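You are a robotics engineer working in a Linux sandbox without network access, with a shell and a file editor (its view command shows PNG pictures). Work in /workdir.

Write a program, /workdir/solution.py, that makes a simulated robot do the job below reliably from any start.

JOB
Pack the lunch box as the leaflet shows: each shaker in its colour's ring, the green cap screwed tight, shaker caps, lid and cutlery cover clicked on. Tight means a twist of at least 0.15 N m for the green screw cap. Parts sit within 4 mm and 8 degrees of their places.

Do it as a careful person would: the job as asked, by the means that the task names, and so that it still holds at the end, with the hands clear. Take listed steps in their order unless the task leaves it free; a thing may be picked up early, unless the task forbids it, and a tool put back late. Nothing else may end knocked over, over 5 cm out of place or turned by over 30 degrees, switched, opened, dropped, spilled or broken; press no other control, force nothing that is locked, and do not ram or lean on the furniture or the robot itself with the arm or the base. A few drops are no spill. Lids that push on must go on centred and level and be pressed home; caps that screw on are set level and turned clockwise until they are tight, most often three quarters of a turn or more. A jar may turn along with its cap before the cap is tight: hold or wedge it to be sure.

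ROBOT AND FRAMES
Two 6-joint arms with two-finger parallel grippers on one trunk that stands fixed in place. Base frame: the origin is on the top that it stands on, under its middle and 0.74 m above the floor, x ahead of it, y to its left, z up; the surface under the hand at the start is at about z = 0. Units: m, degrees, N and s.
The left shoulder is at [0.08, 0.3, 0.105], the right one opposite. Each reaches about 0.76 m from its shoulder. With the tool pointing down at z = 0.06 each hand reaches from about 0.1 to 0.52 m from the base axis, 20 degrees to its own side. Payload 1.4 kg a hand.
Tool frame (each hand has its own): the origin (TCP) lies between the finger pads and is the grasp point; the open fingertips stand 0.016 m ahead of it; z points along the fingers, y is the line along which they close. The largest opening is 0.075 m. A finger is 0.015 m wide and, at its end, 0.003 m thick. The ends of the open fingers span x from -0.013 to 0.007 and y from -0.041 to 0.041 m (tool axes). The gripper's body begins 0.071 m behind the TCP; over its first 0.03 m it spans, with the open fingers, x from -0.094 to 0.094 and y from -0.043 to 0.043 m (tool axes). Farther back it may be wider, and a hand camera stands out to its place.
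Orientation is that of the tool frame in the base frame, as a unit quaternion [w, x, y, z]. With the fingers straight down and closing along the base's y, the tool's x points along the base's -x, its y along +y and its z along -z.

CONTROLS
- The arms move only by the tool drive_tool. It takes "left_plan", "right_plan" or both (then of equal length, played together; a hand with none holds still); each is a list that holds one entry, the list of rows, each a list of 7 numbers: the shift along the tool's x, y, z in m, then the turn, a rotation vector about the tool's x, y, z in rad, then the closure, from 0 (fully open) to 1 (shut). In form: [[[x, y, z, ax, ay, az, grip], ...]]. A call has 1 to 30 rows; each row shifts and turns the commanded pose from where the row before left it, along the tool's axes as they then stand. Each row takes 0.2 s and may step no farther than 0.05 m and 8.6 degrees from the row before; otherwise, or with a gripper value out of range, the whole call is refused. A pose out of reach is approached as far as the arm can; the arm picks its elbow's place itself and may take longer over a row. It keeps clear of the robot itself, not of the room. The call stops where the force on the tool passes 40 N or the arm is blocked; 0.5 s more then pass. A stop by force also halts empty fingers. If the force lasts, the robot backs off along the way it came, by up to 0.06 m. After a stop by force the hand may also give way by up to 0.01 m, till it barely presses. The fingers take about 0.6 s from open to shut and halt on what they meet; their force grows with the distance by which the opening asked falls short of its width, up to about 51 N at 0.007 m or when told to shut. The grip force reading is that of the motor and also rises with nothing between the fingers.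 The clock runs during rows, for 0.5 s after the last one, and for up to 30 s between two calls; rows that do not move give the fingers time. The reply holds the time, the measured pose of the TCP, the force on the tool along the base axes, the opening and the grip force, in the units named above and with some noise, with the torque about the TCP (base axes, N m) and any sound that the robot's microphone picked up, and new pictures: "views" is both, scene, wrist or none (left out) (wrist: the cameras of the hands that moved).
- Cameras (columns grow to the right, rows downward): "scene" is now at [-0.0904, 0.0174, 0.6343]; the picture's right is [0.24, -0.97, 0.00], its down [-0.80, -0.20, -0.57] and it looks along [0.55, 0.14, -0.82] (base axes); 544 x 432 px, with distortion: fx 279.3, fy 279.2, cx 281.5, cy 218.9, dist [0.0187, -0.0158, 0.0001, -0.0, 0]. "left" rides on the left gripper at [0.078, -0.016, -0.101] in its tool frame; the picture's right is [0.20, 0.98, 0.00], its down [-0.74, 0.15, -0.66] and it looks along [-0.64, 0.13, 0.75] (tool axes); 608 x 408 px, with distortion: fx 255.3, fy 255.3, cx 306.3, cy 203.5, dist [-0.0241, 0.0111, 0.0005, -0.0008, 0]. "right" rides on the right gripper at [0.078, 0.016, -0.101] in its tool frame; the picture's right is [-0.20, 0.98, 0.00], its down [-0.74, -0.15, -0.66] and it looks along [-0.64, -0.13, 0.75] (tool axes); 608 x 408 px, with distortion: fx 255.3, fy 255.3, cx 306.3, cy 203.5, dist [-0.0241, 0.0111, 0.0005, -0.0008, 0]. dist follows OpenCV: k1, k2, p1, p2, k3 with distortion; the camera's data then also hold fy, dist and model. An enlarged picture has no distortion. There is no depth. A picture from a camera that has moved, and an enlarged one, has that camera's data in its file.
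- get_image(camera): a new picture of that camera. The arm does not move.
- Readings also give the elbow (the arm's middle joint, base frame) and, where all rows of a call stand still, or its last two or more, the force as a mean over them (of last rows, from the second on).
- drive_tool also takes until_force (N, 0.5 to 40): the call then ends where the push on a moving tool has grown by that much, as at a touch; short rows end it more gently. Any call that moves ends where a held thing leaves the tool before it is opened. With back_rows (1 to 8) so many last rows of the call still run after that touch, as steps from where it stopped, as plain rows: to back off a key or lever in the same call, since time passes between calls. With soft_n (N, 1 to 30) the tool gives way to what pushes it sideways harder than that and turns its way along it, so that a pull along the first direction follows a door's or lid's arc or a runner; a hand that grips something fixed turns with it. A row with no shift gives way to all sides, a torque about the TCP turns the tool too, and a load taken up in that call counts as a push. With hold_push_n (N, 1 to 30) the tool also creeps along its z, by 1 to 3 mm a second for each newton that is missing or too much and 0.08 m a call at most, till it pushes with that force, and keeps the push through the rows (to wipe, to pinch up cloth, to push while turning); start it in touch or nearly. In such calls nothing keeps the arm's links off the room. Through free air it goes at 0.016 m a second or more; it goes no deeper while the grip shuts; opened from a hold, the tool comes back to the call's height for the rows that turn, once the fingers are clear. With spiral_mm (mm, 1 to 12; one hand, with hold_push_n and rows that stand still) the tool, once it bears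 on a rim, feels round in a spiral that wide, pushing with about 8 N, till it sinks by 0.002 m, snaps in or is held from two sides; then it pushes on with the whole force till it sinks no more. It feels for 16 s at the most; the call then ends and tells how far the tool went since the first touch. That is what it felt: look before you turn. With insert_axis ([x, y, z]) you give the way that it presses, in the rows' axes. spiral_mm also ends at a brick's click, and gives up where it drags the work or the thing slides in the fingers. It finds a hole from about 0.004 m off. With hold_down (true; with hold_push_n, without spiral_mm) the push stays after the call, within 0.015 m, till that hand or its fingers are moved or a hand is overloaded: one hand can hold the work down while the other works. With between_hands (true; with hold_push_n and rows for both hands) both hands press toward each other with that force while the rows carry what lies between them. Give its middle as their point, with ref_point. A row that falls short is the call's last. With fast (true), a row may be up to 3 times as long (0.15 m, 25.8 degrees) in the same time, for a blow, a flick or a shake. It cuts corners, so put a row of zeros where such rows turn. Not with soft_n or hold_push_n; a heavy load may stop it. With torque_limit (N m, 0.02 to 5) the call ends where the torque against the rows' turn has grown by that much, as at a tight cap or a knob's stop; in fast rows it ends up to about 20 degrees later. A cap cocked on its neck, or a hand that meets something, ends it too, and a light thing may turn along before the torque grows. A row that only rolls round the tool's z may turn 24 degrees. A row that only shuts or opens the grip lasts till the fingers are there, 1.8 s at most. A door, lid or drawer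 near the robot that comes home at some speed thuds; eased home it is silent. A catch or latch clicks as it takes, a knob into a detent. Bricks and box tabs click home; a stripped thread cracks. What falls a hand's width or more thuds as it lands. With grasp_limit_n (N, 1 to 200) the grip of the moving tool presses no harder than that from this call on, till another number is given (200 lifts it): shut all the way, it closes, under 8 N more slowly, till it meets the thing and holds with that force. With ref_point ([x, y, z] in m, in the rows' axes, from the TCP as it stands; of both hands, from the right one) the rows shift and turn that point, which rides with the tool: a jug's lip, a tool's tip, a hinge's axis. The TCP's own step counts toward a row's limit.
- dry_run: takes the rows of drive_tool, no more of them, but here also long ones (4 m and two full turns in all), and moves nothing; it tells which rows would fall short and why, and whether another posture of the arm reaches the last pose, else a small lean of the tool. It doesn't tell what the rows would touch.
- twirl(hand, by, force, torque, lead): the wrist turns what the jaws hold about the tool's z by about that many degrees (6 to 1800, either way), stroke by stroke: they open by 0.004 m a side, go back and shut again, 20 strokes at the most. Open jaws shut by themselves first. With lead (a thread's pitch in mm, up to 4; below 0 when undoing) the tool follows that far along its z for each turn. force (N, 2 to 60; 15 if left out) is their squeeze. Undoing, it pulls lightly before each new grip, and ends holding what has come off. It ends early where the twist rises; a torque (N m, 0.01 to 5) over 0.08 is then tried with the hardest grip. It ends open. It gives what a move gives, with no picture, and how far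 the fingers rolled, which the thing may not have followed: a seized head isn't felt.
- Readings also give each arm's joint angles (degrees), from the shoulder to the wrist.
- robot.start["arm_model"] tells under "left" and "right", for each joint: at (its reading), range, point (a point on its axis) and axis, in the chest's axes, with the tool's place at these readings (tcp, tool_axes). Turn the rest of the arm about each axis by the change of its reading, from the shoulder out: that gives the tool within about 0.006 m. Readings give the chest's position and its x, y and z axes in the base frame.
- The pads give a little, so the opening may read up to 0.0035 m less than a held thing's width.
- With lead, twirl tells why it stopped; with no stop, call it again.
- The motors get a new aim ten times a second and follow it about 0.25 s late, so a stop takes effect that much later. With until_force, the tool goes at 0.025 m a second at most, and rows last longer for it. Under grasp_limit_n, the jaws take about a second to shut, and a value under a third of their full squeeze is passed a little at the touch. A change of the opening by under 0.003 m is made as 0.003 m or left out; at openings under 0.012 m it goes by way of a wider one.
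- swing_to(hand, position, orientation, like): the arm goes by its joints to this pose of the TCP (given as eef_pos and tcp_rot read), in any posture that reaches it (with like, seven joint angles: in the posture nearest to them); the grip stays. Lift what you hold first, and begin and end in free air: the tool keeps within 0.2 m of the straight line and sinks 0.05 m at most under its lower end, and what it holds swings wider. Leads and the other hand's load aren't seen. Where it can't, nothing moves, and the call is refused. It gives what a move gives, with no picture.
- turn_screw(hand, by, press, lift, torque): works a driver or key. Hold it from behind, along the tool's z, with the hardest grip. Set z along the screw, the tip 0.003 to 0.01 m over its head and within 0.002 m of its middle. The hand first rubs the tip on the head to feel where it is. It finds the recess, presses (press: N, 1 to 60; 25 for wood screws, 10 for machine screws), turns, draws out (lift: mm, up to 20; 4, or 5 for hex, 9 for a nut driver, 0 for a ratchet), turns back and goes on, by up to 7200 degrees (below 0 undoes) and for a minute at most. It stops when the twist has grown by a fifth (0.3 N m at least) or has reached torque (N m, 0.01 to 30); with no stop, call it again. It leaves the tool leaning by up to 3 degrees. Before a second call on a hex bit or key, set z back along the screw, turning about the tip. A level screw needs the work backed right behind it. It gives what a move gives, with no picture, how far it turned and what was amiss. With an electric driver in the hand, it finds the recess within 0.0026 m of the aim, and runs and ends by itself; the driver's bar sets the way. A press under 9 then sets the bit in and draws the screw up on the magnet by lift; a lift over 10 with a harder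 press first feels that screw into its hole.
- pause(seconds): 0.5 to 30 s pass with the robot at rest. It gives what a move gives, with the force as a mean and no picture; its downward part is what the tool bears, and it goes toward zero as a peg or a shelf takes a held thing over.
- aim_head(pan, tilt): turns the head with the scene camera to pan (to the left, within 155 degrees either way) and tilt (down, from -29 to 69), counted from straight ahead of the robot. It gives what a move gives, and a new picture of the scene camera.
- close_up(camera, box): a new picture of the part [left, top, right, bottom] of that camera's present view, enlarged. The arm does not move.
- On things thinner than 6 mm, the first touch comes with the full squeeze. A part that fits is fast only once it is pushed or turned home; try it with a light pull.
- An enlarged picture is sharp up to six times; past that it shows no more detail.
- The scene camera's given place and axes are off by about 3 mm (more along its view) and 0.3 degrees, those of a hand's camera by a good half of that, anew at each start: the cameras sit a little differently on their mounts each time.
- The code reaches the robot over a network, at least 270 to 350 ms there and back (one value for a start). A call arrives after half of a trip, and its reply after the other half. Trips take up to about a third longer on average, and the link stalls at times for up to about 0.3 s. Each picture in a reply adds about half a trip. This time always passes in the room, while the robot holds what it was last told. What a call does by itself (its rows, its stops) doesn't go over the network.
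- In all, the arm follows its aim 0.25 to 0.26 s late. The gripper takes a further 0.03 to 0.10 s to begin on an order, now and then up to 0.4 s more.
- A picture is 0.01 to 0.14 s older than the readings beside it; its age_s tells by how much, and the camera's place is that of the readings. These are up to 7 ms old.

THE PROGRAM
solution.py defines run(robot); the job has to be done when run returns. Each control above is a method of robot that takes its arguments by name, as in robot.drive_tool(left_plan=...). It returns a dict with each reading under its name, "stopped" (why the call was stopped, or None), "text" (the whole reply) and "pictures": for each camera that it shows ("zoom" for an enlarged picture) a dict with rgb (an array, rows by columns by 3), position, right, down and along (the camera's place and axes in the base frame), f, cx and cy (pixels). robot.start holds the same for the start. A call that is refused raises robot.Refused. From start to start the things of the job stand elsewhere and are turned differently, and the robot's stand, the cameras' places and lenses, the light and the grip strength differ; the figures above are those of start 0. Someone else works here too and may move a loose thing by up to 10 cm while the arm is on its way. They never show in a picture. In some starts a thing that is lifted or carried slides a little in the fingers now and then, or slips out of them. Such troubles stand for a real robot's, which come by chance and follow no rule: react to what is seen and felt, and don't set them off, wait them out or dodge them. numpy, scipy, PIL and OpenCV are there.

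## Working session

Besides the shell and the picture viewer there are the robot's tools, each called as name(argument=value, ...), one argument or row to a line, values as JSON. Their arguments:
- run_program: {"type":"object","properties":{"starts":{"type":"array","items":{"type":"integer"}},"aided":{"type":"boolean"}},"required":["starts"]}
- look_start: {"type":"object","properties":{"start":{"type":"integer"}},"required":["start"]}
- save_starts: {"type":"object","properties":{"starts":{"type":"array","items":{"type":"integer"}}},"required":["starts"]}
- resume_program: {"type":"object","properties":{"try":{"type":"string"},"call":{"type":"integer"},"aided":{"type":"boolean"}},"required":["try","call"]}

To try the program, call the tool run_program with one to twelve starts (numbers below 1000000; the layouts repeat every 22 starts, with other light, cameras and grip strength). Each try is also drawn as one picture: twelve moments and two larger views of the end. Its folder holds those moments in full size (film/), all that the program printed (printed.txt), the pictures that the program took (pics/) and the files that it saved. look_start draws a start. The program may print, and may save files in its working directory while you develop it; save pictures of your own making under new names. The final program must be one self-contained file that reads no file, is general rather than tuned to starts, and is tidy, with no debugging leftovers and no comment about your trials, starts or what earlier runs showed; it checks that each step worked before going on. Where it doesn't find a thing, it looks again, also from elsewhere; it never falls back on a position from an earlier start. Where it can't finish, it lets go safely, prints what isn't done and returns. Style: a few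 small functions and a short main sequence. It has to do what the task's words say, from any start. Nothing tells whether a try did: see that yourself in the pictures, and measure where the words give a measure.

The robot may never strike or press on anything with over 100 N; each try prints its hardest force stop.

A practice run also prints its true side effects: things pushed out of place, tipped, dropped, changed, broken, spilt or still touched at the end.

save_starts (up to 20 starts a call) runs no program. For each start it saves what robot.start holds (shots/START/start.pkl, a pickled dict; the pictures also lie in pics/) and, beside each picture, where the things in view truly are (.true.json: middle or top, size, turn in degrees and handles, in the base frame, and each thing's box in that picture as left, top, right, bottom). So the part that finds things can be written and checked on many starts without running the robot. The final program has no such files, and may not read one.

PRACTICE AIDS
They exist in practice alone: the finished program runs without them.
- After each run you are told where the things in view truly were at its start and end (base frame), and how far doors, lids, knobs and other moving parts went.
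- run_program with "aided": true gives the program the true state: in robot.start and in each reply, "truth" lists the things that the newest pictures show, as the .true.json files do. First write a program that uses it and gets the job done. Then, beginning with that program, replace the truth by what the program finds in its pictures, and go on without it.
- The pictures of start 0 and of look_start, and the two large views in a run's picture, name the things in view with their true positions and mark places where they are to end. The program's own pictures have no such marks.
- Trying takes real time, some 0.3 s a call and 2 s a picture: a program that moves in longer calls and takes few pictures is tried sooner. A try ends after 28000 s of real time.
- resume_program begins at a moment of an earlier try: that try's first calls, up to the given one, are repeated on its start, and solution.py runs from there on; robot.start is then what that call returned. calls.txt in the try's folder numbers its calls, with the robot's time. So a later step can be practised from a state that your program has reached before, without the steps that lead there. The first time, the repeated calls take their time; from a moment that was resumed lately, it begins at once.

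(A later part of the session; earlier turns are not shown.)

```bash
cd /workdir; sed -n 292,325p src/l_moves.py; cat src/g_arm.py
```

```text
def regrip(scene, part):
    """Stands a divider that has slid in the fingers on the table, which sets it level, and takes it anew, at a height
    that the fingertips feel from the table."""
    arm, hold = part.carrier, part.hold
    spots = sorted(free_spots(scene, part), key=lambda spot: stretch(arm, spot[:3, 3], 290, 390) + 0.1 * apart(spot, part.pose))
    if not spots:
        raise Trouble(f'there is no room to take the {part.name} anew')
    tool, _ = poise(scene, part, min(spots[:40], key=lambda spot: stance(scene, part, spot, hold)[0]), hold)
    note('  regrip', twist(tool @ inv(hold.grasp)).round())
    arm.slide(shift(z=35) @ arm.tool(arm.goal))
    down = tool @ inv(hold.grasp) @ shift(x=slid(part)) @ hold.grasp
    travel(scene, arm, shift(z=85) @ down)
    arm.settle(shift(z=-8) @ down)
    arm.press(8)
    arm.relax()
    tool = level(part.pose, 0) @ hold.grasp
    arm.grip(13)
    tool = shift(z=arm.settle(shift(z=-30) @ tool) - 30 + part.kind.pads[0] - 0.5) @ tool
    note('  table', (tool @ inv(hold.grasp))[2, 3].round(1))
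    arm.relax()
    arm.slide(shift(z=6) @ tool, 4)
    arm.settle(tool)
    arm.grip(0, part.kind.force)
    if not has(hold):
        raise Trouble(f'the {part.name} has fallen over')
    attach(scene, part, hold, tool)
    arm.slide(shift(z=headroom(scene, part, part.pose)) @ tool)


def free_hands(scene, but=None):
    """After trouble: puts back what a hand still holds, and gives up as lost what it doesn't hold any more."""
    for arm in scene.arms:
# ---------------------------------------------------------------- arms

LAG = np.array([0.45, 0.55, 0.7, 0.8, 0.8, 0.68])
STIFFNESS = np.radians([80, 80, 80, 10, 10, 10])
ROW_UNITS = np.repeat([0.001, np.pi / 180], 3)
WIDEST, SINK = 75.0, (0, 0, -10)
# An arm's errors: shift of its foot, offsets of its joints, give of its big and small joints, pose of its tool.
USUAL_ERRORS = np.r_[np.zeros(9), 0.07, 0.5, np.zeros(6)]
ERROR_SPREAD = np.r_[8, 8, 8, 1, 1, 1, 2.5, 2.5, 2.5, 0.04, 0.2, 1.2, 1.2, 1.2, 0.2, 0.2, 0.2]


class Trouble(Exception):
    """A step did not work."""


def joint_errors(errors, joints):
    return errors[3:9] + np.repeat(errors[9:11], 3) * burden(joints)


def true_tool(hand, errors, joints):
    return pose(errors[:3]) @ tool_at(hand, joints + joint_errors(errors, joints)) @ pose(errors[11:14], errors[14:])


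class Arm:
    """One arm. `joints` are as read, `goal` is where they were last sent, and `pose` is where the tool truly is."""

    def __init__(self, robot, hand):
        self.robot, self.hand = robot, hand
        self.errors, self.lag = USUAL_ERRORS.copy(), {way: LAG.copy() for way in (-1, 1)}
        self.aim, self.sent, self.sense, self.sag = None, None, np.zeros(6), np.zeros(6)
        self.closure, self.squeeze, self.push, self.snapped, self.refused = 0.0, 200, 0, False, []
        self.read(robot.start)
        self.goal = self.joints
        self.frame = View(robot.start['pictures'][hand])
        self.mount = self.stated_mount = inv(tool_at(hand, self.joints)) @ self.frame.pose

    def read(self, reply):
        rotation = Rotation.from_quat(np.roll(reply[self.hand + '_tcp_rot'], -1)).as_rotvec(degrees=True)
        self.joints = joints_for(self.hand, pose(1000 * np.array(reply[self.hand + '_eef_pos']), rotation))
        self.opening, self.torque = 1000 * reply[self.hand + '_opening'], reply[self.hand + '_moment'][2]
        self.clench = reply[self.hand + '_grasp_force']
        self.load = reply.get(self.hand + '_mean force', reply[self.hand + '_contact_force'])[2]
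        self.snapped |= 'snap' in reply.get('text', '')

    @property
    def pose(self):
        return self.tool(self.joints)

    @property
    def gape(self):
        """How wide the fingers are open, or are about to be."""
        return max(self.opening, (1 - self.closure) * WIDEST)

    def tool(self, joints):
        return true_tool(self.hand, self.errors, joints)

    def camera(self, joints, errors):
        return true_tool(self.hand, errors, joints) @ self.mount

    def solve(self, tool):
        """The joint readings at which the tool truly has this pose."""
        joints = joints_for(self.hand, pose(-self.errors[:3]) @ tool @ pose(-self.errors[11:14], -self.errors[14:]))
        return joints - joint_errors(self.errors, joints - self.errors[3:9])

    def bodies(self):
        limbs = links(self.hand, self.joints + joint_errors(self.errors, self.joints))
        return hand_bodies(self.pose, self.opening) + [(solids, pose(self.errors[:3]) @ at) for solids, at in zip(LIMBS, limbs)]

    def regain(self):
        """Makes the commanded pose known again. It drifts with time, and jumps when either arm is stopped."""
        self.sense, self.sag, self.push = np.zeros(6), np.zeros(6), 0
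        for rise in (0, 8, 20):
            aim = np.clip(joints_for(self.hand, shift(z=rise) @ tool_at(self.hand, self.joints)), LOWEST, HIGHEST)
            tool = tool_at(self.hand, aim)
            tool[:3, 3] = tool[:3, 3].round(1)
            orientation = np.roll(Rotation.from_matrix(tool[:3, :3]).as_quat(), 1)
            try:
                self.read(self.robot.swing_to(hand=self.hand, position=list(tool[:3, 3] / 1000), orientation=list(orientation)))
            except self.robot.Refused:
                continue
            self.aim, self.goal, self.sent = aim, aim, tool
            return
        self.aim, self.goal, self.sent = self.joints, self.joints, tool_at(self.hand, self.joints)

    def _rows(self, aim):
        """The fewest rows that take the command to these joint angles. The robot takes rows to four decimals."""
        aim = np.clip(aim, LOWEST - (0, 0, 1.5, 0, 0, 0), HIGHEST)
        for count in range(int(abs(aim - self.aim).max() / 12) + 1, 200):
            sent, rows = self.sent, []
            for joints in np.linspace(self.aim, aim, count + 1)[1:]:
                rows.append((twist(inv(sent) @ tool_at(self.hand, joints)) * ROW_UNITS).round(4))
                sent = sent @ pose(*np.split(rows[-1] / ROW_UNITS, 2))
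            if (norm(np.reshape(rows / ROW_UNITS, (-1, 2, 3)), axis=2) < (45, 8.4)).all():
                break
        self.aim, self.sent = aim, sent
        return [[*row, self.closure] for row in rows]

    def command(self, aims):
        """Sends the command through these joint angles, and lets the arm come to rest unless it pushes.

        When a light grip settles, the robot takes that for a loss and stops; then the move is taken up again."""
        rows = [row for aim in [*aims, *[aims[-1]] * (0 if self.push else 2)] for row in self._rows(aim)]
        for first in range(0, len(rows), 30):
            reply = self.robot.drive_tool(**{self.hand + '_plan': [rows[first:first + 30]]}, grasp_limit_n=self.squeeze)
            self.read(reply)
            if 'out of reach' in reply['text'] and 'at its end' not in reply['text']:
                self.refused.append(self.joints)
            if reply['stopped'] or 'out of reach' in reply['text']:
                meant = self.goal, self.sense, self.sag, self.push
                self.regain()
                if self.squeeze < LIGHT and self.clench > 0.7 and 'left the tool' in str(reply['stopped']):
                    self.goal, self.sense, self.sag, self.push = meant
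                    return self.command(aims[norm(np.subtract(aims, self.joints), axis=1).argmin():])
                raise Trouble(f'the {self.hand} arm was stopped: {reply["stopped"] or "out of reach"}')

    def lead(self, joints, force):
        """How far the command has to lead the soft joints for the tool to push straight down."""
        heights = np.array([tool_at(self.hand, joints + step)[2, 3] for step in np.r_[np.zeros((1, 6)), 0.01 * np.eye(6)]])
        return -force * np.degrees(heights[1:] - heights[0]) / 10 / STIFFNESS

    def follow(self, path):
        """Takes the joints along a path. The command leads each joint by what its friction holds it back."""
        if self.aim is None:
            self.regain()
        aims = []
        for joints in path:
            moved = joints - self.goal
            self.sense, self.goal = np.where(abs(moved) > 0.03, np.sign(moved), self.sense), joints
            lag = np.where(self.sense > 0, self.lag[1], self.lag[-1]) + (0, 0.055 * abs(burden(joints)[1]), 0, 0, 0, 0)
            aims.append(joints + self.sense * lag + self.sag + (self.push and self.lead(joints, self.push)))
        self.command(aims)

    def land(self, tool, within, path, onward):
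        """Brings the tool to a pose, each joint the way that it will go on, and again while it is off. Learns friction."""
        joints, self.sag = self.solve(tool), np.zeros(6)
        sense = np.where(self.solve(shift(*onward) @ tool) - joints < -0.1, -1, 1)
        for _ in range(6):
            self.follow([*path, *(joints - sense * back for back in (1.5, 1.5, 0.9, 0.5, 0.2, 0))])
            slight = np.clip(joints - self.joints, -0.3, 0.3)
            for way, lag in self.lag.items():
                self.lag[way] = np.clip(lag + 0.3 * (sense == way) * way * slight, LAG - 0.35, LAG + 0.35)
            if norm((self.pose - tool)[:3, 3] * (1, 1, 0.3)) < within:
                break
            path, self.sag = (), self.sag + 0.7 * np.clip(joints - self.joints - slight, -1.5, 1.5)

    def line(self, start, end, step):
        """The joint angles along a straight line between two poses of the tool."""
        way = twist(inv(start) @ end)
        shares = np.linspace(0, 1, int(max(norm(way[:3]), 1.5 * norm(way[3:])) / step) + 2)[1:]
        return [self.solve(start @ pose(share * way[:3], share * way[3:])) for share in shares]

    def slide(self, tool, step=8):
        self.follow(self.line(self.tool(self.goal), tool, step))

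    def settle(self, tool, soft=False):
        """Lowers the tool onto a pose, by short stages that make up for the joints' lag, or till it meets something.
        Gives how far it is left above the pose."""
        start = self.tool(self.goal)[2, 3] - tool[2, 3]
        for up in [up for up in (20, 16, 12, 8, 4) if up < start - 1] + [0, 0, 0]:
            turning_back = self.sense * (self.solve(shift(z=up) @ tool) - self.goal) < -0.03
            self.sag = self.sag * ~turning_back
            self.slide(shift(z=up) @ tool, 8 if up == 20 else 2)
            short = self.pose[2, 3] - tool[2, 3]
            if self.load > (3.5 if soft else 4.5) and short > up + 1 or not up and short < 0.7:
                break
            self.sag = self.sag + 0.7 * np.clip(self.goal - self.joints, -1, 1)
        note('    settle', up, round(self.load, 1), twist(inv(tool) @ self.pose)[:3].round(1))
        return short

    def feel(self):
        """Feels round for the hole that a held thing stands beside, and pushes it in."""
        rows = [[[0, 0, 0, 0, 0, 0, self.closure]] * 3]
        self.read(self.robot.drive_tool(**{self.hand + '_plan': rows}, grasp_limit_n=self.squeeze, hold_push_n=10,
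                                        spiral_mm=5, insert_axis=list(-self.pose[2, :3])))
        self.regain()

    def press(self, force):
        self.push = force
        self.follow([self.goal])

    def relax(self):
        """Takes all load off what the tool touches."""
        self.sense, self.sag, self.push, self.goal = np.zeros(6), np.zeros(6), 0, self.joints
        self.follow([self.goal])

    def grip(self, opening, force=200):
        """Moves the fingers. The jolt of that can make the robot stop; then they are told once more."""
        self.closure, self.squeeze = float(np.clip(1 - opening / WIDEST, 0, 1)), force
        try:
            self.command([self.aim])
        except Trouble:
            self.command([self.aim])

    def look(self, points=None):
        """A picture from the hand's camera: all of it, or enlarged to show some points."""
        if points is None:
            view = View(self.robot.get_image(camera=self.hand)['pictures'][self.hand])
        else:
            self.frame.pose = self.camera(self.joints, self.errors)
            view = View(self.robot.close_up(camera=self.hand, box=self.frame.crop(points))['pictures']['zoom'])
        self.joints = view.joints = joints_for(self.hand, view.pose @ inv(self.stated_mount))
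        view.opening = self.opening
        return self.place(view)

    def place(self, view):
        """Gives a view of this arm its true pose, and the hand as a screen."""
        view.pose = self.camera(view.joints, self.errors)
        view.screens = hand_bodies(self.tool(view.joints), view.opening)
        return view
```

```bash
cd /workdir; cat src/c_parts.py; awk '/--- lid/{f=1} f' runs/047_start174/log.txt | cut -c1-220 | head -150
```

```text
# ---------------------------------------------------------------- parts

# For each colour: its tint less that of the table's wood, and how much that varies.
COLOURS = {
    'wood': ((0, 0, 0), (0.45, 0.04, 0.06)),
    'teal': ((-0.5, -0.85, 0.27), (0.6, 0.22, 0.08)),
    'white': ((0.25, -0.12, 0.21), (0.3, 0.04, 0.05)),
    'black': ((-1.3, -0.08, 0.17), (0.3, 0.1, 0.1)),
    'steel': ((-0.27, -0.11, 0.18), (0.2, 0.04, 0.05)),
    'green': ((-0.33, -0.55, -0.65), (0.4, 0.12, 0.2)),
    'orange': ((-0.29, 0.43, -0.58), (0.4, 0.08, 0.2)),
    'tomato': ((-0.33, 0.18, -1.2), (0.4, 0.06, 0.3)),
    'blue': ((-0.15, -0.62, 0.65), (0.4, 0.14, 0.12)),
    'yellow': ((-0.1, 0.02, -0.39), (0.3, 0.1, 0.11)),
    'amber': ((-0.69, 0.1, -0.6), (0.3, 0.05, 0.18)),
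    'slate': ((-0.23, -0.21, 0.47), (0.35, 0.06, 0.06)),
    'walnut': ((-1.0, 0.18, -0.15), (0.3, 0.06, 0.08)),
    'oak': ((-0.4, 0.06, -0.12), (0.3, 0.05, 0.08)),
    'robot': ((-1.2, -0.1, 0.2), (0.4, 0.1, 0.1)),
}
LIGHT = 5  # A grip under so many newtons is one for soft food.


class Kind:
    """A kind of thing, with its origin under its middle and x along its length.

    It looks the same after a turn by `period` (0: round). The first `telling` solids are those to search for, in
    steps of `step`, at the height `foot`; a find needs that `merit`. Each of the `holds` is a heading, a place along
    and across it, and the width there; the fingers cover the heights `pads` and close with `force`."""

    def __init__(self, solids, period, step, telling=1, merit=0.45, foot=0, holds=(), pads=(0, 0), force=50):
        self.solids, self.period, self.step, self.merit, self.foot = solids, period, step, merit, foot
        self.holds, self.pads, self.force, self.soft = holds, pads, force, force < LIGHT
        self.rims = [(solid.colour, *solid.rim(32 // telling)) for solid in solids[:telling]]
        self.hem = np.concatenate([np.c_[places, spans[:, k]] for _, places, _, spans in self.rims for k in (0, 1)])
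        self.points = np.concatenate([solid.points for solid in solids])
        self.radius, (self.half, _, self.height) = norm(self.points[:, :2], axis=1).max(), self.points.max(0)
        self.thin, self.small = np.ptp(self.points[:, 1]) < 5, self.radius < 55
        self.toppled = shift(z=self.half) @ turn(y=90) @ shift(z=-self.height / 2)

    @cached_property
    def on_side(self):
        """The kind of thing that this one is when it has toppled."""
        return Kind([Solid(solid.colour, carried(self.toppled, solid.points)) for solid in self.solids], 360, 3, len(self.solids))


def ring(colour, bore, x):
    """A ring on the box's floor, with its lead-in."""
    return [Solid(colour, drum(bore + 3, FLOOR, 11.1, x, ROW), drum(bore, FLOOR, 11.1, x, ROW)),
            Solid(colour, drum(bore + 3, 11.1, 13.3, x, ROW), lathe([(bore, 11.1), (bore + 2.8, 13.3)], x, ROW))]


def slot(angle, wall):
    """The two ribs on a wall of the box that take a divider."""
    profile = ((2, FLOOR), (5, FLOOR), (2, 35.5), (5, 39.5), (4.2, 39.5))
    return [Solid('teal', carried(turn(z=angle), [(x, side * y, z) for x in (wall - 5, wall) for y, z in profile])) for side in (-1, 1)]


def shaker(colour):
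    solids = [Solid(colour, drum(10, 0, 35.5)), Solid('steel', lathe([(8.1, 35.5), (8.1, 40.5), (7, 42.7)]))]
    return Kind(solids, 0, 2.5, 2, holds=[(0, 0, 0, 20)], pads=(19, 35), force=25)


def shaker_cap(colour):
    return Kind([Solid(colour, lathe([(11.9, 0), (11.9, 11.2), (7, 12)]))], 0, 2.5, merit=0.57, holds=[(0, 0, 0, 23.8)], pads=(1.5, 11))


def cutlery(colour, head):
    solids = [Solid(colour, rounded(93, 10.2, 0, 8, 2.8, -21)), Solid(colour, head)]
    return Kind(solids, 360, 3, 2, merit=0.52, foot=12, holds=[(0, -5, 0, 10), (180, 5, 0, 10)], pads=(2, 8), force=25)


def divider(length, notch, place):
    """It is held toward one end, so that the hand's camera sees that end."""
    solids = [Solid('white', np.r_[block(length, 3, 2, 34), block(length - 4, 3, 0, 36)], block(4, 3, notch, notch + 18))]
    return Kind(solids, 180, 5, foot=6, holds=[(0, place, 0, 3)], pads=(18, 36))


FLOOR, ROW = 3.6, 35.75
POT_X, SALT_X, PEPPER_X, SEATS_X = 28.6, 66.6, 95.3, (88.7, 22.9, 55.8)
BOX = Kind([Solid('teal', block(226, 146, 0, 42), block(220, 140, FLOOR, 42)),
            *ring('white', 10.75, SALT_X), *ring('black', 10.75, PEPPER_X), *ring('teal', 20.75, POT_X),
            *slot(0, 110), *slot(90, 70), *slot(180, 110), *slot(270, 70),
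            *(Solid('teal', drum(11, FLOOR, 5.5, x, -ROW), drum(8, FLOOR, 5.5, x, -ROW)) for x in SEATS_X)], 360, 9,
           holds=[(angle, 25, across, 3) for angle, across in ((0, 71.5), (0, -71.5), (180, 71.5), (180, -71.5))], pads=(26, 42))
LID = Kind([Solid('teal', block(233.5, 153.5, 0, 25)),
            Solid('teal', np.r_[block(149.5, 55.5, 25, 35.8), block(145.3, 51.3, 38, 38)], block(144.5, 50.5, 25, 38)),
            Solid('teal', block(144.5, 2.6, 25, 34.3))], 180, 9, holds=[(0, 0, 0, 55.5)], pads=(27, 38))
COVER = Kind([Solid('white', block(157, 62.6, 0, 9)), Solid('white', block(48.5, 11.4, 9, 20))], 180, 5,
             holds=[(0, 0, 0, 12), (90, 0, 0, 50)], pads=(10.5, 20))
LONG_DIVIDER, SHORT_DIVIDER = divider(219, 18, -55), divider(139, 0, -24)
ICE_PACK = Kind([Solid('blue', rounded(92, 46, 0, 36, 5.7))], 180, 5, holds=[(0, 0, 0, 46)], pads=(19, 33), force=25)
FRITTATA = Kind([Solid('yellow', rounded(42.6, 42.6, 0, 30, 2.7))], 90, 4, holds=[(0, 0, 0, 43)], pads=(13, 28), force=3)
TOMATO = Kind([Solid('tomato', globe(12.3) + (0, 0, 12))], 0, 2.5, holds=[(0, 0, 0, 24)], pads=(8.5, 18), force=3)
POT = Kind([Solid('amber', drum(20, 0, 34)), Solid('white', lathe([(17.2, 34), (17.2, 42.7), (16, 44)]), drum(14, 34, 44))],
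           0, 2.5, 2, holds=[(0, 0, 0, 40)], pads=(18, 34), force=15)
SALT, PEPPER, WHITE_CAP, BLACK_CAP = shaker('white'), shaker('black'), shaker_cap('white'), shaker_cap('black')
GREEN_CAP = Kind([Solid('green', lathe([(21.2, 0), (21.2, 11.9), (18.5, 15.5)]))], 0, 3, holds=[(0, 0, 0, 43)], pads=(1.5, 12))
SPOON = cutlery('green', lathe([(6, 0.2), (10, 8)]) * (2.24, 1, 1) + (46, 0, 0))
FORK = cutlery('orange', np.r_[block(31.5, 20, 2.5, 5.5, 51.75), block(1, 9, 2.5, 5.5, 25.5)])

LEAFLET = Kind([Solid('teal', carried(turn(y=30), block(0.6, 94.5, 13, 75, -0.3, -150))),
                Solid('white', [(x, y, z) for x, z in ((0, 0), (151, 262), (186, 0)) for y in (-213, 213)])], 360, 8)
BOARD = Kind([Solid('walnut', block(240, 226, 0, 10)), Solid('yellow', block(214, 200, 10, 40))], 180, 9, merit=0.2)
TRAY = Kind([Solid('slate', block(146, 62, 0, 6))], 180, 6)
DISH = Kind([Solid('white', block(163, 46, 0, 6))], 180, 5)
RACK = Kind([Solid('oak', block(100, 15, 0, 19, 0, y)) for y in (-31, -13, 13, 31)], 180, 5)
REST = Kind([Solid('oak', block(10, 86, 0, 12, x)) for x in (-42, 42)], 180, 5)
RACKED = Kind([Solid('white', block(219, 3, 6, 42, 0, 22)), Solid('white', block(139, 3, 6, 42, 0, -22)), *RACK.solids], 360, 5, 2)

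THINGS = {'leaflet': LEAFLET, 'box': BOX, 'lid': LID, 'cover': COVER, 'rack': RACK, 'long divider': LONG_DIVIDER,
          'short divider': SHORT_DIVIDER, 'board': BOARD, 'tray': TRAY, 'dish': DISH, 'ice pack': ICE_PACK,
          'pot': POT, 'frittata 1': FRITTATA, 'frittata 2': FRITTATA, 'tomato 1': TOMATO, 'tomato 2': TOMATO,
          'tomato 3': TOMATO, 'salt shaker': SALT, 'pepper shaker': PEPPER, 'green cap': GREEN_CAP, 'white cap': WHITE_CAP,
          'black cap': BLACK_CAP, 'spoon': SPOON, 'fork': FORK, 'rest': REST}
--- lid # 734
  locate box 0.84 574 [ 1.5  2.6  0.8 -0.1  0.4 -0.1]
  verify frittata 1 0.92 64 [ 0.6 -0.2  0.  -0.2 -0.5  0.3] [-0.6  0.2]
  verify frittata 2 0.86 61 [ 0.7  0.1  0.  -0.4 -0.5 -0.3] [-0.7 -0.1]
  verify ice pack 0.98 96 [-0.1 -0.8  0.  -0.2 -0.4 -0.3] [0.1 0.8]
  verify tomato 1 0.98 40 [-0.1 -0.2  0.  -0.3 -0.7  0. ] [0.1 0.2]
  verify tomato 2 0.95 54 [-0.6 -0.1  0.   0.3  1.   0. ] [-0.6 -0.1]
  verify tomato 3 0.94 53 [ 0.4 -0.1  0.  -0.6 -0.7  0. ] [-0.5 -0. ]
draw -2.104471287084241 [-81.  25.  86.  42.  91.  -1.] [132. 745.  75.] [-12. -74.]
  blur lid 0.96
  locate lid 0.95 889 [-2.3 -1.9  2.4  0.2  0.2 -0.1]
  blur lid 0.9
  wide lid 0.45 0.45 [ 2.1 -0.   0.5  0.1 -0.1  0.8]
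  search lid 0.45 923 [ 2.1 12.5 -0.  -0.2 -0.2 -0.2]
  locate lid 0.94 941 [ 2.3 12.4  0.3 -0.  -0.  -0. ]
plan lid 1.9 ('left', 0.0) None 1.7 0.2
  blur box 1.37
  locate box 0.79 593 [-1.3 -0.  -0.3 -0.  -0.  -0.1]
  blur lid 1.33
  locate lid 0.9 927 [-1.  -0.8 -0.   0.2  0.   0.7]
  locate lid 0.91 921 [-0.   0.3  0.   0.1  0.   0. ]
    settle 0 0.1 [-0.4  0.6 -1. ]
  grasp lid [-0.4  0.1 -0.7  0.1 -0.1 -0.1] opening 55.4 55.5 47.3
  blur box inf
  side view 1.9 [150. -70.  15.  -0.  -0.  -0.]
  in hand lid 0.87 891 [-0.1 -0.   0.   0.1 -0.5  0. ]
  locate box 0.93 114 [ 0.3 -0.  -0.3  0.  -0.   0.1]
    settle 0 0.7 [-1.   0.3 -0.7]
  press 8 [ 1.2 -0.4 -0.5  0.1 -0.1  0.1] 8.4
#790 heard: snap
  press 14 [ 2.1 -0.4 -2.5 -0.  -0.4  0.1] 14.9
  down [ 2.1 -0.4 -2.5 -0.  -0.4  0.1] [-2.1  0.4 -2.5]
  TRUE None
== checkpoint lid call 793 t 1643.5 cpu 49
--- spoon # 793
plan spoon 23.8 ('left', 35.0) None 5.5 18.2
  blur spoon 1.24
  locate spoon 0.9 186 [-0.6  1.7  0.3 -0.  -0.1  1.4]
  locate spoon 1.0 377 [ 0.1 -0.2  0.5 -0.1 -0.1  0.3]
    settle 0 0.5 [ 0.2  0.2 -0. ]
  grasp spoon [ 1.6  1.1  1.5 -0.2  0.1  0. ] opening 9.0 10 41.1
  blur lid 1.83
  side view 0.85 [60.  0. 15. -0.  0.  0.]
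  in hand spoon 0.93 250 [ 1.3 -0.3  0.2 -0.1 -0.6  0. ]
  locate lid 0.94 700 [-0.4  0.3 -0.1 -0.1  0.  -0. ]
    settle 0 4.2 [-1.8  1.  -0.4]
  down [-1.4 -1.1  1.3 -0.4  0.5 -0. ] [-1.4 -1.1  1.3]
  blur spoon 1.21
  locate lid 0.93 942 [ 0.6  1.  -0.4  0.   0.2 -0. ]
  verify spoon 0.88 182 [-4.2 -1.3  0.2 -0.1 -0.2  0.2] [-4.2 -1.3]
  TRUE [-5. 12. 59.  0.] tilt 0 top 67
== checkpoint spoon call 825 t 1702.6 cpu 50
--- fork # 825
plan fork 21.1 ('left', 24.0) None 2.8 18.2
  blur fork 1.05
  locate fork 0.91 214 [-1.5  0.6 -0.5  0.   0.2  0.9]
  locate fork 0.94 416 [-2.  -0.3 -0.8 -0.   0.3  0.3]
    settle 0 -0.0 [-0.7  0.3 -0.6]
  grasp fork [-0.4  1.2  0.6 -0.1 -0.1 -0.2] opening 9.1 10 36.7
  blur lid 1.55
  in hand fork 0.98 282 [ 0.3  0.1 -0.6 -0.2 -2.4  0.2]
  locate lid 0.93 724 [-0.4 -0.1 -0.2  0.1  0.   0. ]
    settle 0 5.8 [-2.3  1.2 -1.1]
  down [-2.  -1.3  1.9 -0.2  0.7  0. ] [-2.  -1.3  1.9]
  blur fork 1.0
  locate lid 0.92 867 [ 0.3  0.1 -0.2 -0.   0.   0. ]
  verify fork 0.86 173 [-1.9 -1.1  0.  -0.   0.2 -0.1] [-1.9 -1.1]
  TRUE [ -3. -15.  59.   0.] tilt 0 top 67
== checkpoint fork call 859 t 1767.5 cpu 52
--- cover # 859
  locate lid 0.91 1033 [ 3.2  0.8  0.1  0.1  0.2 -0. ]
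  verify spoon 0.94 128 [-5.  -1.3  0.   0.1  0.3  0.1] [-5.  -1.3]
  verify fork 0.79 195 [-2.  -0.4  0.   0.2  0.8  0.5] [-2.  -0.4]
  blur spoon 1.25
  locate lid 0.93 995 [-0.3 -0.2  0.5 -0.  -0.  -0.1]
  verify spoon 0.93 181 [-4.6 -1.4  0.2  0.2  0.3  0.2] [-4.6 -1.4]
  verify spoon 0.93 368 [-4.6 -1.4  0.2  0.2  0.3  0.2] [-4.6 -1.4]

Trouble: the spoon does not sit right
--- spoon # 874
plan spoon 44.4 ('left', 0.0) None 26.2 18.2
  blur spoon 0.74
  locate spoon 0.79 189 [ 0.3 -0.4 -0.7 -0.  -0.2  0.3]
  locate spoon 0.98 319 [ 0.3  0.   0.8 -0.  -0.3 -0.2]
    settle 8 7.1 [  0.1   0.  -12.1]
  grasp spoon [  0.1   0.  -12.1  -0.1   0.1   0.3] opening 27.4 10 0.1

Trouble: the fingers missed the spoon
--- spoon # 886
plan spoon 52.6 ('left', 12.0) None 34.4 18.9
  blur spoon 0.89
  locate spoon 0.81 179 [ 0.1  0.5  0.1 -0.  -0.1  0.1]
  locate spoon 0.99 344 [ 0.5 -0.2  0.9 -0.  -0.2 -0.1]
    settle 8 5.8 [ -1.8   1.  -11.1]
  grasp spoon [ -1.8   1.  -11.1  -0.1   0.2   0. ] opening 27.4 10 0.2

Trouble: the fingers missed the spoon
--- spoon # 898
plan spoon 46.4 ('left', -12.0) None 28.2 18.9
  blur spoon 0.76
  locate spoon 0.82 177 [ 0.1  0.3 -1.1 -0.  -0.1  0.2]
  locate spoon 0.98 290 [-0.2 -0.   0.3 -0.  -0.2 -0.2]
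    settle 8 8.0 [  1.7   0.7 -12.3]
  grasp spoon [  1.7   0.7 -12.3  -0.3   0.1   0.2] opening 27.4 10 0.1

Trouble: the fingers missed the spoon
--- spoon # 910
plan spoon 42.5 ('left', 24.0) None 24.3 20.8
  blur spoon 1.1
  locate spoon 0.81 191 [ 0.3  0.5  0.8  0.   0.  -0.1]
  locate spoon 0.98 389 [ 0.1 -0.3  0.5 -0.   0.1  0. ]
    settle 8 7.0 [ -4.   -1.1 -10.2]
  grasp spoon [ -4.   -1.1 -10.2   0.1   0.3  -0.1] opening 27.4 10 0.2

Trouble: the fingers missed the spoon
--- spoon # 922
plan spoon 42.8 ('left', 35.0) None 24.5 23.2
  blur spoon 1.27
  locate spoon 0.89 187 [ 0.7  0.  -0.3 -0.   0.   0.1]
  locate spoon 0.85 378 [-0.2 -0.4  0.2 -0.   0.1 -0.1]
    settle 8 4.5 [-6.  -0.7 -9.4]
  grasp spoon [-6.  -0.7 -9.4  0.1  0.1  0.2] opening 27.4 10 0.4

Trouble: the fingers missed the spoon
--- spoon # 934
plan spoon 49.3 ('left', 12.0) None 31.1 23.2
  blur spoon 0.9
  locate spoon 0.82 187 [-1.  -0.2 -0.4 -0.  -0.1  0.1]
  locate spoon 1.0 314 [ 0.2  0.3  0.3 -0.  -0.1 -0.1]
    settle 8 5.7 [ -2.3   0.3 -10.6]
  grasp spoon [ -2.3   0.3 -10.6  -0.1   0.1   0.1] opening 27.2 10 0.2

Trouble: the fingers missed the spoon
--- spoon # 946
plan spoon 48.2 ('left', 0.0) None 29.9 23.2
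  blur spoon 0.79
  locate spoon 0.82 189 [-0.4 -0.4 -1.1 -0.  -0.1  0.3]
  locate spoon 0.99 317 [-0.1 -0.1  0.6 -0.  -0.1 -0.2]
    settle 4 7.8 [  0.2  -0.  -10.8]
  grasp spoon [  0.2  -0.  -10.8  -0.1   0.    0.2] opening 27.4 10 0.4

Trouble: the fingers missed the spoon
--- spoon # 959
plan spoon 59.4 ('left', -12.0) None 41.2 23.9
  blur spoon 0.77
  locate spoon 0.83 177 [ 0.5  0.6 -1.1 -0.  -0.1  0.2]
  locate spoon 0.97 316 [-0.1  0.1  0.3 -0.  -0.2 -0.2]
    settle 8 6.3 [  2.2  -0.4 -12.1]
  grasp spoon [  2.2  -0.4 -12.1  -0.3   0.3   0.5] opening 27.4 10 0.3
```

```bash
cd /workdir; cat tmp/tr.py; cat tmp/xc.py; for s in 174 196 78 130; do echo == $s; awk '/--- spoon/{f=1} /--- cover/{f=0} f' runs/047_start$s/log.txt | grep -E "plan|grasp|in hand|settle|down|verify|TRUE|Trouble|checkp" | cut -c1-160; done
```

```text
import sys,pickle
L=pickle.load(open('/workdir/runs/'+sys.argv[1]+'/log.pkl','rb')); seen=set()
for n,name,k,r in L:
    for t in r.get('truth',[]) if isinstance(r,dict) else []:
        if sys.argv[2] in t['name']:
            s=str([t.get(a) for a in('centre','size','yaw','tilt','foot_top_z')])
            if s not in seen: print(n,s[:250])
            seen.add(s)
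import sys,pickle; sys.path.insert(0,'/workdir/dev')
from lib import *
d='/workdir/runs/'+sys.argv[1]; h=sys.argv[2]; a,b=map(int,sys.argv[3:5])
L=pickle.load(open(d+'/log.pkl','rb')); G={g[0]:g for g in pickle.load(open(d+'/lags.pkl','rb')) if g[1]==h}
for n,name,k,r in L:
    if a<=n<=b and h+'_eef_pos' in r:
        j=r[h+'_joint angles']; print(n,name[:5],len(k.get(h+'_plan',[[]])[0]),j[:2]+j[3:],[round(1000*x) for x in r[h+'_eef_pos']],'op %.1f'%(1000*r[h+'_opening']),r[h+'_grasp_force'],r[h+'_contact_force'],'aim',G[n][4].round(1) if n in G else '')
== 174
plan spoon 23.8 ('left', 35.0) None 5.5 18.2
    settle 0 0.5 [ 0.2  0.2 -0. ]
  grasp spoon [ 1.6  1.1  1.5 -0.2  0.1  0. ] opening 9.0 10 41.1
  in hand spoon 0.93 250 [ 1.3 -0.3  0.2 -0.1 -0.6  0. ]
    settle 0 4.2 [-1.8  1.  -0.4]
  down [-1.4 -1.1  1.3 -0.4  0.5 -0. ] [-1.4 -1.1  1.3]
  verify spoon 0.88 182 [-4.2 -1.3  0.2 -0.1 -0.2  0.2] [-4.2 -1.3]
  TRUE [-5. 12. 59.  0.] tilt 0 top 67
== checkpoint spoon call 825 t 1702.6 cpu 50
plan fork 21.1 ('left', 24.0) None 2.8 18.2
    settle 0 -0.0 [-0.7  0.3 -0.6]
  grasp fork [-0.4  1.2  0.6 -0.1 -0.1 -0.2] opening 9.1 10 36.7
  in hand fork 0.98 282 [ 0.3  0.1 -0.6 -0.2 -2.4  0.2]
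    settle 0 5.8 [-2.3  1.2 -1.1]
  down [-2.  -1.3  1.9 -0.2  0.7  0. ] [-2.  -1.3  1.9]
  verify fork 0.86 173 [-1.9 -1.1  0.  -0.   0.2 -0.1] [-1.9 -1.1]
  TRUE [ -3. -15.  59.   0.] tilt 0 top 67
== checkpoint fork call 859 t 1767.5 cpu 52
plan spoon 44.4 ('left', 0.0) None 26.2 18.2
    settle 8 7.1 [  0.1   0.  -12.1]
  grasp spoon [  0.1   0.  -12.1  -0.1   0.1   0.3] opening 27.4 10 0.1
Trouble: the fingers missed the spoon
plan spoon 52.6 ('left', 12.0) None 34.4 18.9
    settle 8 5.8 [ -1.8   1.  -11.1]
  grasp spoon [ -1.8   1.  -11.1  -0.1   0.2   0. ] opening 27.4 10 0.2
Trouble: the fingers missed the spoon
plan spoon 46.4 ('left', -12.0) None 28.2 18.9
    settle 8 8.0 [  1.7   0.7 -12.3]
  grasp spoon [  1.7   0.7 -12.3  -0.3   0.1   0.2] opening 27.4 10 0.1
Trouble: the fingers missed the spoon
plan spoon 42.5 ('left', 24.0) None 24.3 20.8
    settle 8 7.0 [ -4.   -1.1 -10.2]
  grasp spoon [ -4.   -1.1 -10.2   0.1   0.3  -0.1] opening 27.4 10 0.2
Trouble: the fingers missed the spoon
plan spoon 42.8 ('left', 35.0) None 24.5 23.2
    settle 8 4.5 [-6.  -0.7 -9.4]
  grasp spoon [-6.  -0.7 -9.4  0.1  0.1  0.2] opening 27.4 10 0.4
Trouble: the fingers missed the spoon
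plan spoon 49.3 ('left', 12.0) None 31.1 23.2
    settle 8 5.7 [ -2.3   0.3 -10.6]
  grasp spoon [ -2.3   0.3 -10.6  -0.1   0.1   0.1] opening 27.2 10 0.2
Trouble: the fingers missed the spoon
plan spoon 48.2 ('left', 0.0) None 29.9 23.2
    settle 4 7.8 [  0.2  -0.  -10.8]
  grasp spoon [  0.2  -0.  -10.8  -0.1   0.    0.2] opening 27.4 10 0.4
Trouble: the fingers missed the spoon
plan spoon 59.4 ('left', -12.0) None 41.2 23.9
    settle 8 6.3 [  2.2  -0.4 -12.1]
  grasp spoon [  2.2  -0.4 -12.1  -0.3   0.3   0.5] opening 27.4 10 0.3
Trouble: the fingers missed the spoon
plan spoon 46.6 ('left', 24.0) None 28.3 25.8
    settle 4 10.1 [-3.7  1.  -9.7]
  grasp spoon [-3.7  1.  -9.7 -0.5  0.  -0.3] opening 27.4 10 0.2
Trouble: the fingers missed the spoon
plan spoon 49.3 ('left', 35.0) None 29.7 28.2
    settle 8 4.8 [-6.8  0.2 -9.2]
  grasp spoon [-6.8  0.2 -9.2 -0.1  0.2  0.3] opening 27.4 10 0.5
Trouble: the fingers missed the spoon
== 196
plan spoon 23.8 ('left', 35.0) None 5.6 18.2
Trouble: the left hand cannot get there with the spoon
plan spoon 29.3 ('left', 45.0) None 9.1 18.2
    settle 0 1.1 [-0.3  1.5 -0.3]
  grasp spoon [ 0.4  2.1  0.3 -0.1 -0.2  0.2] opening 9.0 10 41.1
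  in hand spoon 0.85 228 [-3.3  0.5  3.7 -0.6 -5.3 -1.1]
    settle 0 4.8 [-1.1  0.3 -1.3]
  down [ 0.  -0.3  1.7 -0.1 -0.   0.1] [ 0.  -0.3  1.7]
  verify spoon 0.89 187 [-3.3  0.7  0.2 -0.1 -0.2 -0.9] [-3.3  0.7]
  TRUE [-3.8 14.1 59.  -1. ] tilt 0 top 67
== checkpoint spoon call 899 t 1841.4 cpu 56
plan fork 22.0 ('left', 24.0) None 3.7 18.2
    settle 0 0.4 [ 0.5  0.9 -0.2]
  grasp fork [ 1.4  1.4  1.4 -0.2  0.1 -0.1] opening 9.0 10 35.4
  in hand fork 0.97 271 [ 1.4  0.1 -2.  -0.3 -2.6  0.4]
    settle 0 7.7 [-1.5  1.1 -1.7]
  down [-0.9 -1.2  2.1 -0.3  0.4  0.1] [-0.9 -1.2  2.1]
  verify fork 0.96 176 [-1.6  1.   0.1 -0.1 -0.2  0.6] [-1.6  1. ]
  TRUE [ -2.4 -11.9  59.    0. ] tilt 0 top 67
== checkpoint fork call 930 t 1897.5 cpu 58
== 78
plan spoon 35.4 ('left', -24.0) [320. 520. 120.] 7.8 18.3
    settle 0 0.4 [-0.1  0.4 -0.4]
  grasp spoon [ 0.9 -0.2  0.5 -0.2  0.2 -0.1] opening 9.1 10 31.4
  in hand spoon 1.0 131 [ 1.7  0.4  1.4 -0.6 -1.3  0.3]
    settle 0 3.4 [ 0.1 -0.3 -1.2]
plan spoon 18.7 ('left', 0.0) None 0.4 18.3
    settle 0 2.2 [-0.4 -0.1 -0.4]
  grasp spoon [-0.6 -0.6 -0.6  0.  -0.2  0.1] opening 9.1 10 31.0
  in hand spoon 1.0 155 [-1.8  0.3 -2.9  0.   2.3 -0.4]
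    settle 0 5.1 [ 2.8 -0.3 -3.2]
  down [-3.2 -0.2  2.9  0.2  1.1  0.2] [-3.2 -0.2  2.9]
  verify spoon 0.84 131 [-2.3 -0.1 -0.   0.   0.1 -0.3] [-2.3 -0.1]
  TRUE [-3.1 13.3 59.  -0. ] tilt 0 top 67
== checkpoint spoon call 860 t 1758.4 cpu 51
plan fork 19.2 ('left', 0.0) None 0.9 18.3
    settle 0 0.1 [-0.3 -0.9  5.7]
  grasp fork [-0.2 -1.   5.4  0.6 -0.   0.1] opening 9.1 10 31.5
  in hand fork 0.99 131 [ 0.9  0.3 -2.  -0.1 -0.2  0. ]
    settle 4 5.5 [ 0.1  0.1 -6.9]
  down [-0.1  0.1  6.9  0.   0.4  0.3] [-0.1  0.1  6.9]
  verify fork 0.98 127 [-0.1  2.3 -0.   0.   0.1  0.1] [-0.1  2.3]
  TRUE [  0.1 -12.   59.   -0. ] tilt 0 top 67
== checkpoint fork call 890 t 1810.5 cpu 52
== 130
plan spoon 23.7 ('left', 35.0) None 5.5 18.2
    settle 0 0.6 [ 1.5 -0.6  2.2]
  grasp spoon [ 3.2  0.4  4.  -0.1  0.  -0.1] opening 9.1 10 40.8
  in hand spoon 0.95 233 [ 1.1 -0.2  0.2  0.2 -0.6  0.3]
    settle 0 7.6 [-1.2 -0.  -2.9]
  down [ 0.7 -0.   3.1 -0.1 -0.2  0.1] [ 0.7 -0.   3.1]
  verify spoon 0.95 173 [ 1.6  0.5  0.1 -0.1  0.   0.8] [1.6 0.5]
  TRUE [-2.2 13.4 59.   1. ] tilt 0 top 67
== checkpoint spoon call 880 t 1871.7 cpu 54
plan fork 21.0 ('left', 24.0) None 2.8 18.2
    settle 0 0.7 [0.1 0.8 0.3]
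  grasp fork [ 1.   1.   1.5 -0.3  0.2 -0.1] opening 9.0 10 37.6
  in hand fork 0.97 267 [ 0.6  0.3 -0.5 -0.3 -2.6  0.6]
    settle 0 5.6 [-3.   1.2 -1. ]
  down [-2.5 -1.4  2.  -0.4  0.5 -0.1] [-2.5 -1.4  2. ]
  verify fork 0.93 171 [-2.8 -0.1  0.  -0.  -0.1 -0.5] [-2.8 -0.1]
  TRUE [ -4.2 -13.5  59.   -0. ] tilt 0 top 67
== checkpoint fork call 910 t 1928.3 cpu 55
```

```bash
cd /workdir; cat dev/acc.py | head -80; cat dev/harness.py
```

```text
import sys,re,glob,numpy as np
NOM={'frittata 1':(-81.5,-35.75),'frittata 2':(-30.5,-35.75),'ice pack':(-55.75,35.75),'spoon':(0,13.3),'fork':(0,-13.3),'tomato 1':(88.7,-35.75),'tomato 2':(22.9,-35.75),'tomato 3':(55.8,-35.75)}
out={}
for d in sorted(sum((glob.glob('/workdir/runs/%s_*'%r) for r in sys.argv[1:]),[])):
    V=None;A=None
    for l in open(d+'/log.txt'):
        num=lambda s:np.array(s.replace(',',' ').split(),float)
        if l.startswith('---'): name=l[4:l.index('#')].strip()
        if 'verify '+(name if 'name' in dir() else '#') in l: V=num(re.findall(r'\[(.*?)\]',l)[-1])
        if l.startswith('  TRUE [') and name in NOM: out.setdefault(name.rstrip(' 12 3'),[]).append((num(re.findall(r'\[(.*?)\]',l)[0])[:2]-NOM[name],V,d[-3:]))
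for n,L in out.items():
    T=np.array([t for t,v,_ in L]); V=np.array([v for t,v,_ in L])
    print(n,len(T),'true mean',T.mean(0).round(1),'sd',T.std(0).round(1),'| seen-true mean',(V-T).mean(0).round(1),'sd',(V-T).std(0).round(1),'worst',[(s,*t.round(1).tolist(),*v.tolist()) for t,v,s in sorted(L,key=lambda x:-np.linalg.norm(x[0]))[:4]])
"""Development wrapper: logs calls, saves fit overlays, pickles the scene at checkpoints."""
import sys,traceback,types
sys.path.insert(0,'/workdir/dev')
import lib
from lib import *
G=lib.__dict__
LOG=open('log.txt','w',buffering=1)
def log(*a): print(*a,file=LOG)
KNOWN={'time','chest position','chest axes','head pan, tilt',''}
class Rec:
    def __init__(s,robot): s.r=robot; s.Refused=robot.Refused; s.start=robot.start; s.n=0; s.truth={}; s.log=[]; s.t=0; s.kept=[]; s.lags=[]; s.see(robot.start)
    scene=None; cap=1800
    def keep(s,view,part,fit,guess=None):
        v=copy(view); v.__dict__={k:x for k,x in v.__dict__.items() if k not in('smooth','tint','screens')}; v._likeness={}
        s.kept.append(dict(n=s.n,view=v,name=part.name,guess=fit.guess if guess is None else guess,hold=part.hold[1:],pose=fit.pose,tool=part.carrier.pose,hand=part.carrier.hand,parts={n:p.pose for n,p in s.scene.parts.items() if p.known},truth=dict(s.fresh)))
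    def mark(s,scene,step):
        log('  TRUE',inbox(s,scene[step.part])); save(scene,step.part)
    def see(s,r):
        seen={}
        for t in r.get('truth') or []: seen.setdefault(t['name'],[]).append(t)
        s.truth.update(seen); s.fresh=seen
    def __getattr__(s,n):
        if n.startswith('__'): raise AttributeError(n)
        def f(**k):
            s.n+=1
            if s.n>s.cap: raise KeyboardInterrupt('cap')
            r=getattr(s.r,n)(**k); s.see(r); s.last=r; s.t=r.get('time',s.t)
            s.log.append((s.n,n,{a:b for a,b in k.items()},{a:b for a,b in r.items() if a not in('pictures',)}))
            if n=='drive_tool' and s.scene:
                for a in s.scene.arms:
                    if a.hand+'_plan' in k: s.lags.append((s.n,a.hand,a.joints.copy(),joints_for(a.hand,reading(r,a.hand)),a.aim.copy(),a.goal.copy(),a.sense.copy(),0,a.push,len(k[a.hand+'_plan'][0])))
            if r.get('stopped'): log('#%d STOP'%s.n,r['stopped'])
            t=r.get('text','')
            for l in t.split('\n'):
                if l.split(':')[0] not in KNOWN and not l.startswith(('stops so far','stopped in','left_','right_','left joints','right joints')) and n in('drive_tool','swing_to'): log('#%d'%s.n,l[:200])
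            return r
        return f
TRUE={'box':'lunch box','lid':'lunch box lid','cover':'cutlery cover','frittata':'frittata square','tomato':'orange tomato','pot':'dressing pot','green cap':'green screw cap','white cap':'white shaker cap','black cap':'black shaker cap','spoon':'travel spoon','fork':'travel fork'}
def true_of(R,part):
    n=part.name.rstrip(' 123'); T=[truth_pose(t) for t in R.truth.get(TRUE.get(n,n),[])]
    return min(T,key=lambda t:norm(t[:3,3]-part.pose[:3,3])) if T and part.known else None
def err(R,part,at=None):
    t=true_of(R,part); at=part.pose if at is None else at
    if t is None: return None
    return np.r_[at[:3,3]-t[:3,3],wrapped(heading(at[:,0])-heading(t[:,0]),part.kind.period) if part.kind.period else 0].round(1)
def save(scene,name):
    ix={id(a):a.hand for a in scene.arms}; ix.update({id(p):p.name for p in scene.parts.values()})
    d=dict(n=scene.robot.n,origin=getattr(scene,'origin',os.getcwd()),arms=[{k:v for k,v in a.__dict__.items() if k not in('robot','frame')} for a in scene.arms],
      parts={n:dict({k:v for k,v in p.__dict__.items() if k not in('kind','carrier','hold')},carrier=ix.get(id(p.carrier))) for n,p in scene.parts.items()},
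      scene={k:v for k,v in scene.__dict__.items() if k not in('robot','arms','parts')})
    pickle.dump(d,open('ck_%s.pkl'%name.replace(' ','_'),'wb')); log('== checkpoint',name,'call',scene.robot.n,'t',scene.robot.t,'cpu %.0f'%time.process_time())
def load(R,f):
    d=pickle.load(open(f,'rb')); scene=Scene.__new__(Scene); scene.robot=R; scene.arms=[]; scene.__dict__.update(d.get('scene',{})); scene.origin=d.get('origin',os.path.dirname(f))
    for a in d['arms']:
        arm=Arm.__new__(Arm); arm.__dict__.update(push=0,refused=[],heard=''); arm.__dict__.update(a); arm.robot=R; scene.arms.append(arm)
        if 'frame' not in a: arm.frame=View(R.r.get_image(camera=arm.hand)['pictures'][arm.hand] if hasattr(R,'r') else load_pic('/workdir/start0/pics/000_%s.png'%arm.hand))
        else: arm.frame=a['frame']
    scene.parts={n:Part(n,G['THINGS'][n]) for n in d['parts']}
    ix={a.hand:a for a in scene.arms}; ix.update(scene.parts)
    for n,p in d['parts'].items(): scene.parts[n].__dict__.update(p,carrier=ix.get(p['carrier']))
    if R is not None: R.n=d['n']; R.scene=scene
    return scene
def main(fn):
    def run(robot):
        R=Rec(robot); G['print']=G['note']=log
        try: fn(R)
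        except BaseException: traceback.print_exc(file=LOG); print(traceback.format_exc()[-600:])
        pickle.dump(R.log,open('log.pkl','wb')); pickle.dump(R.lags,open('lags.pkl','wb')); pickle.dump([dict(k,view=k['view'].__dict__) for k in R.kept],open('kept.pkl','wb')); import resource; print('calls',R.n,'t',R.t,'cpu %.0f'%time.process_time(),'MB',resource.getrusage(0).ru_maxrss//1000)
    return run
# ---- overlays of every fit made through refit
_refit=G['refit']; os.makedirs('fits',exist_ok=True)
def refit(scene,part,view,*a,**k):
    f=_refit(scene,part,view,*a,**k)
    if scene.robot is not None and getattr(f,'outlines',None):
        im=cv2.resize(view.rgb,None,fx=2,fy=2,interpolation=cv2.INTER_CUBIC); o=f.outlines[0]; P=view.pixels(carried(f.pose,o.points))*2+.5
        for p,c in zip(P,o.coloured): cv2.circle(im,(int(p[0]*16),int(p[1]*16)),14,(255,0,255) if c else (255,255,0),-1,cv2.LINE_AA,4)
        lo=np.maximum(P.min(0)-60,0).astype(int); hi=(P.max(0)+60).astype(int)
        refit.n+=1; cv2.imwrite('fits/%03d_%d_%s.jpg'%(scene.robot.n,refit.n%10,part.name.replace(' ','_')),im[lo[1]:hi[1],lo[0]:hi[0],::-1])
    return f
refit.n=0; G['refit']=refit
def inbox(R,part,base='lunch box'):
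    n=part.name.rstrip(' 123'); T=R.truth.get(TRUE.get(n,n),[]); b=R.truth.get(base)
    if not T or not b or not part.known: return None
    t=min(T,key=lambda t:norm(truth_pose(t)[:3,3]-part.pose[:3,3]))
    return '%s tilt %s top %.0f%s'%(twist(inv(truth_pose(b[0]))@truth_pose(t))[[0,1,2,5]].round(1),t['tilt'],1000*t['foot_top_z'][1],'' if t['name'] in R.fresh and base in R.fresh else ' stale')
def survey_errors(R,scene):
    E={n:err(R,p) if p.known else 'MISSING' for n,p in scene.parts.items() if p.kind.holds}
    G_=[e for e in E.values() if isinstance(e,np.ndarray)]
    if not G_: return [n for n,e in E.items() if isinstance(e,str)]
    m=np.median(G_,0)*(1,1,0,0)
    return m[:2],{n:e if isinstance(e,str) else (e-m).round() for n,e in E.items() if isinstance(e,str) or e is not None and abs(e-m).max()>4}
```

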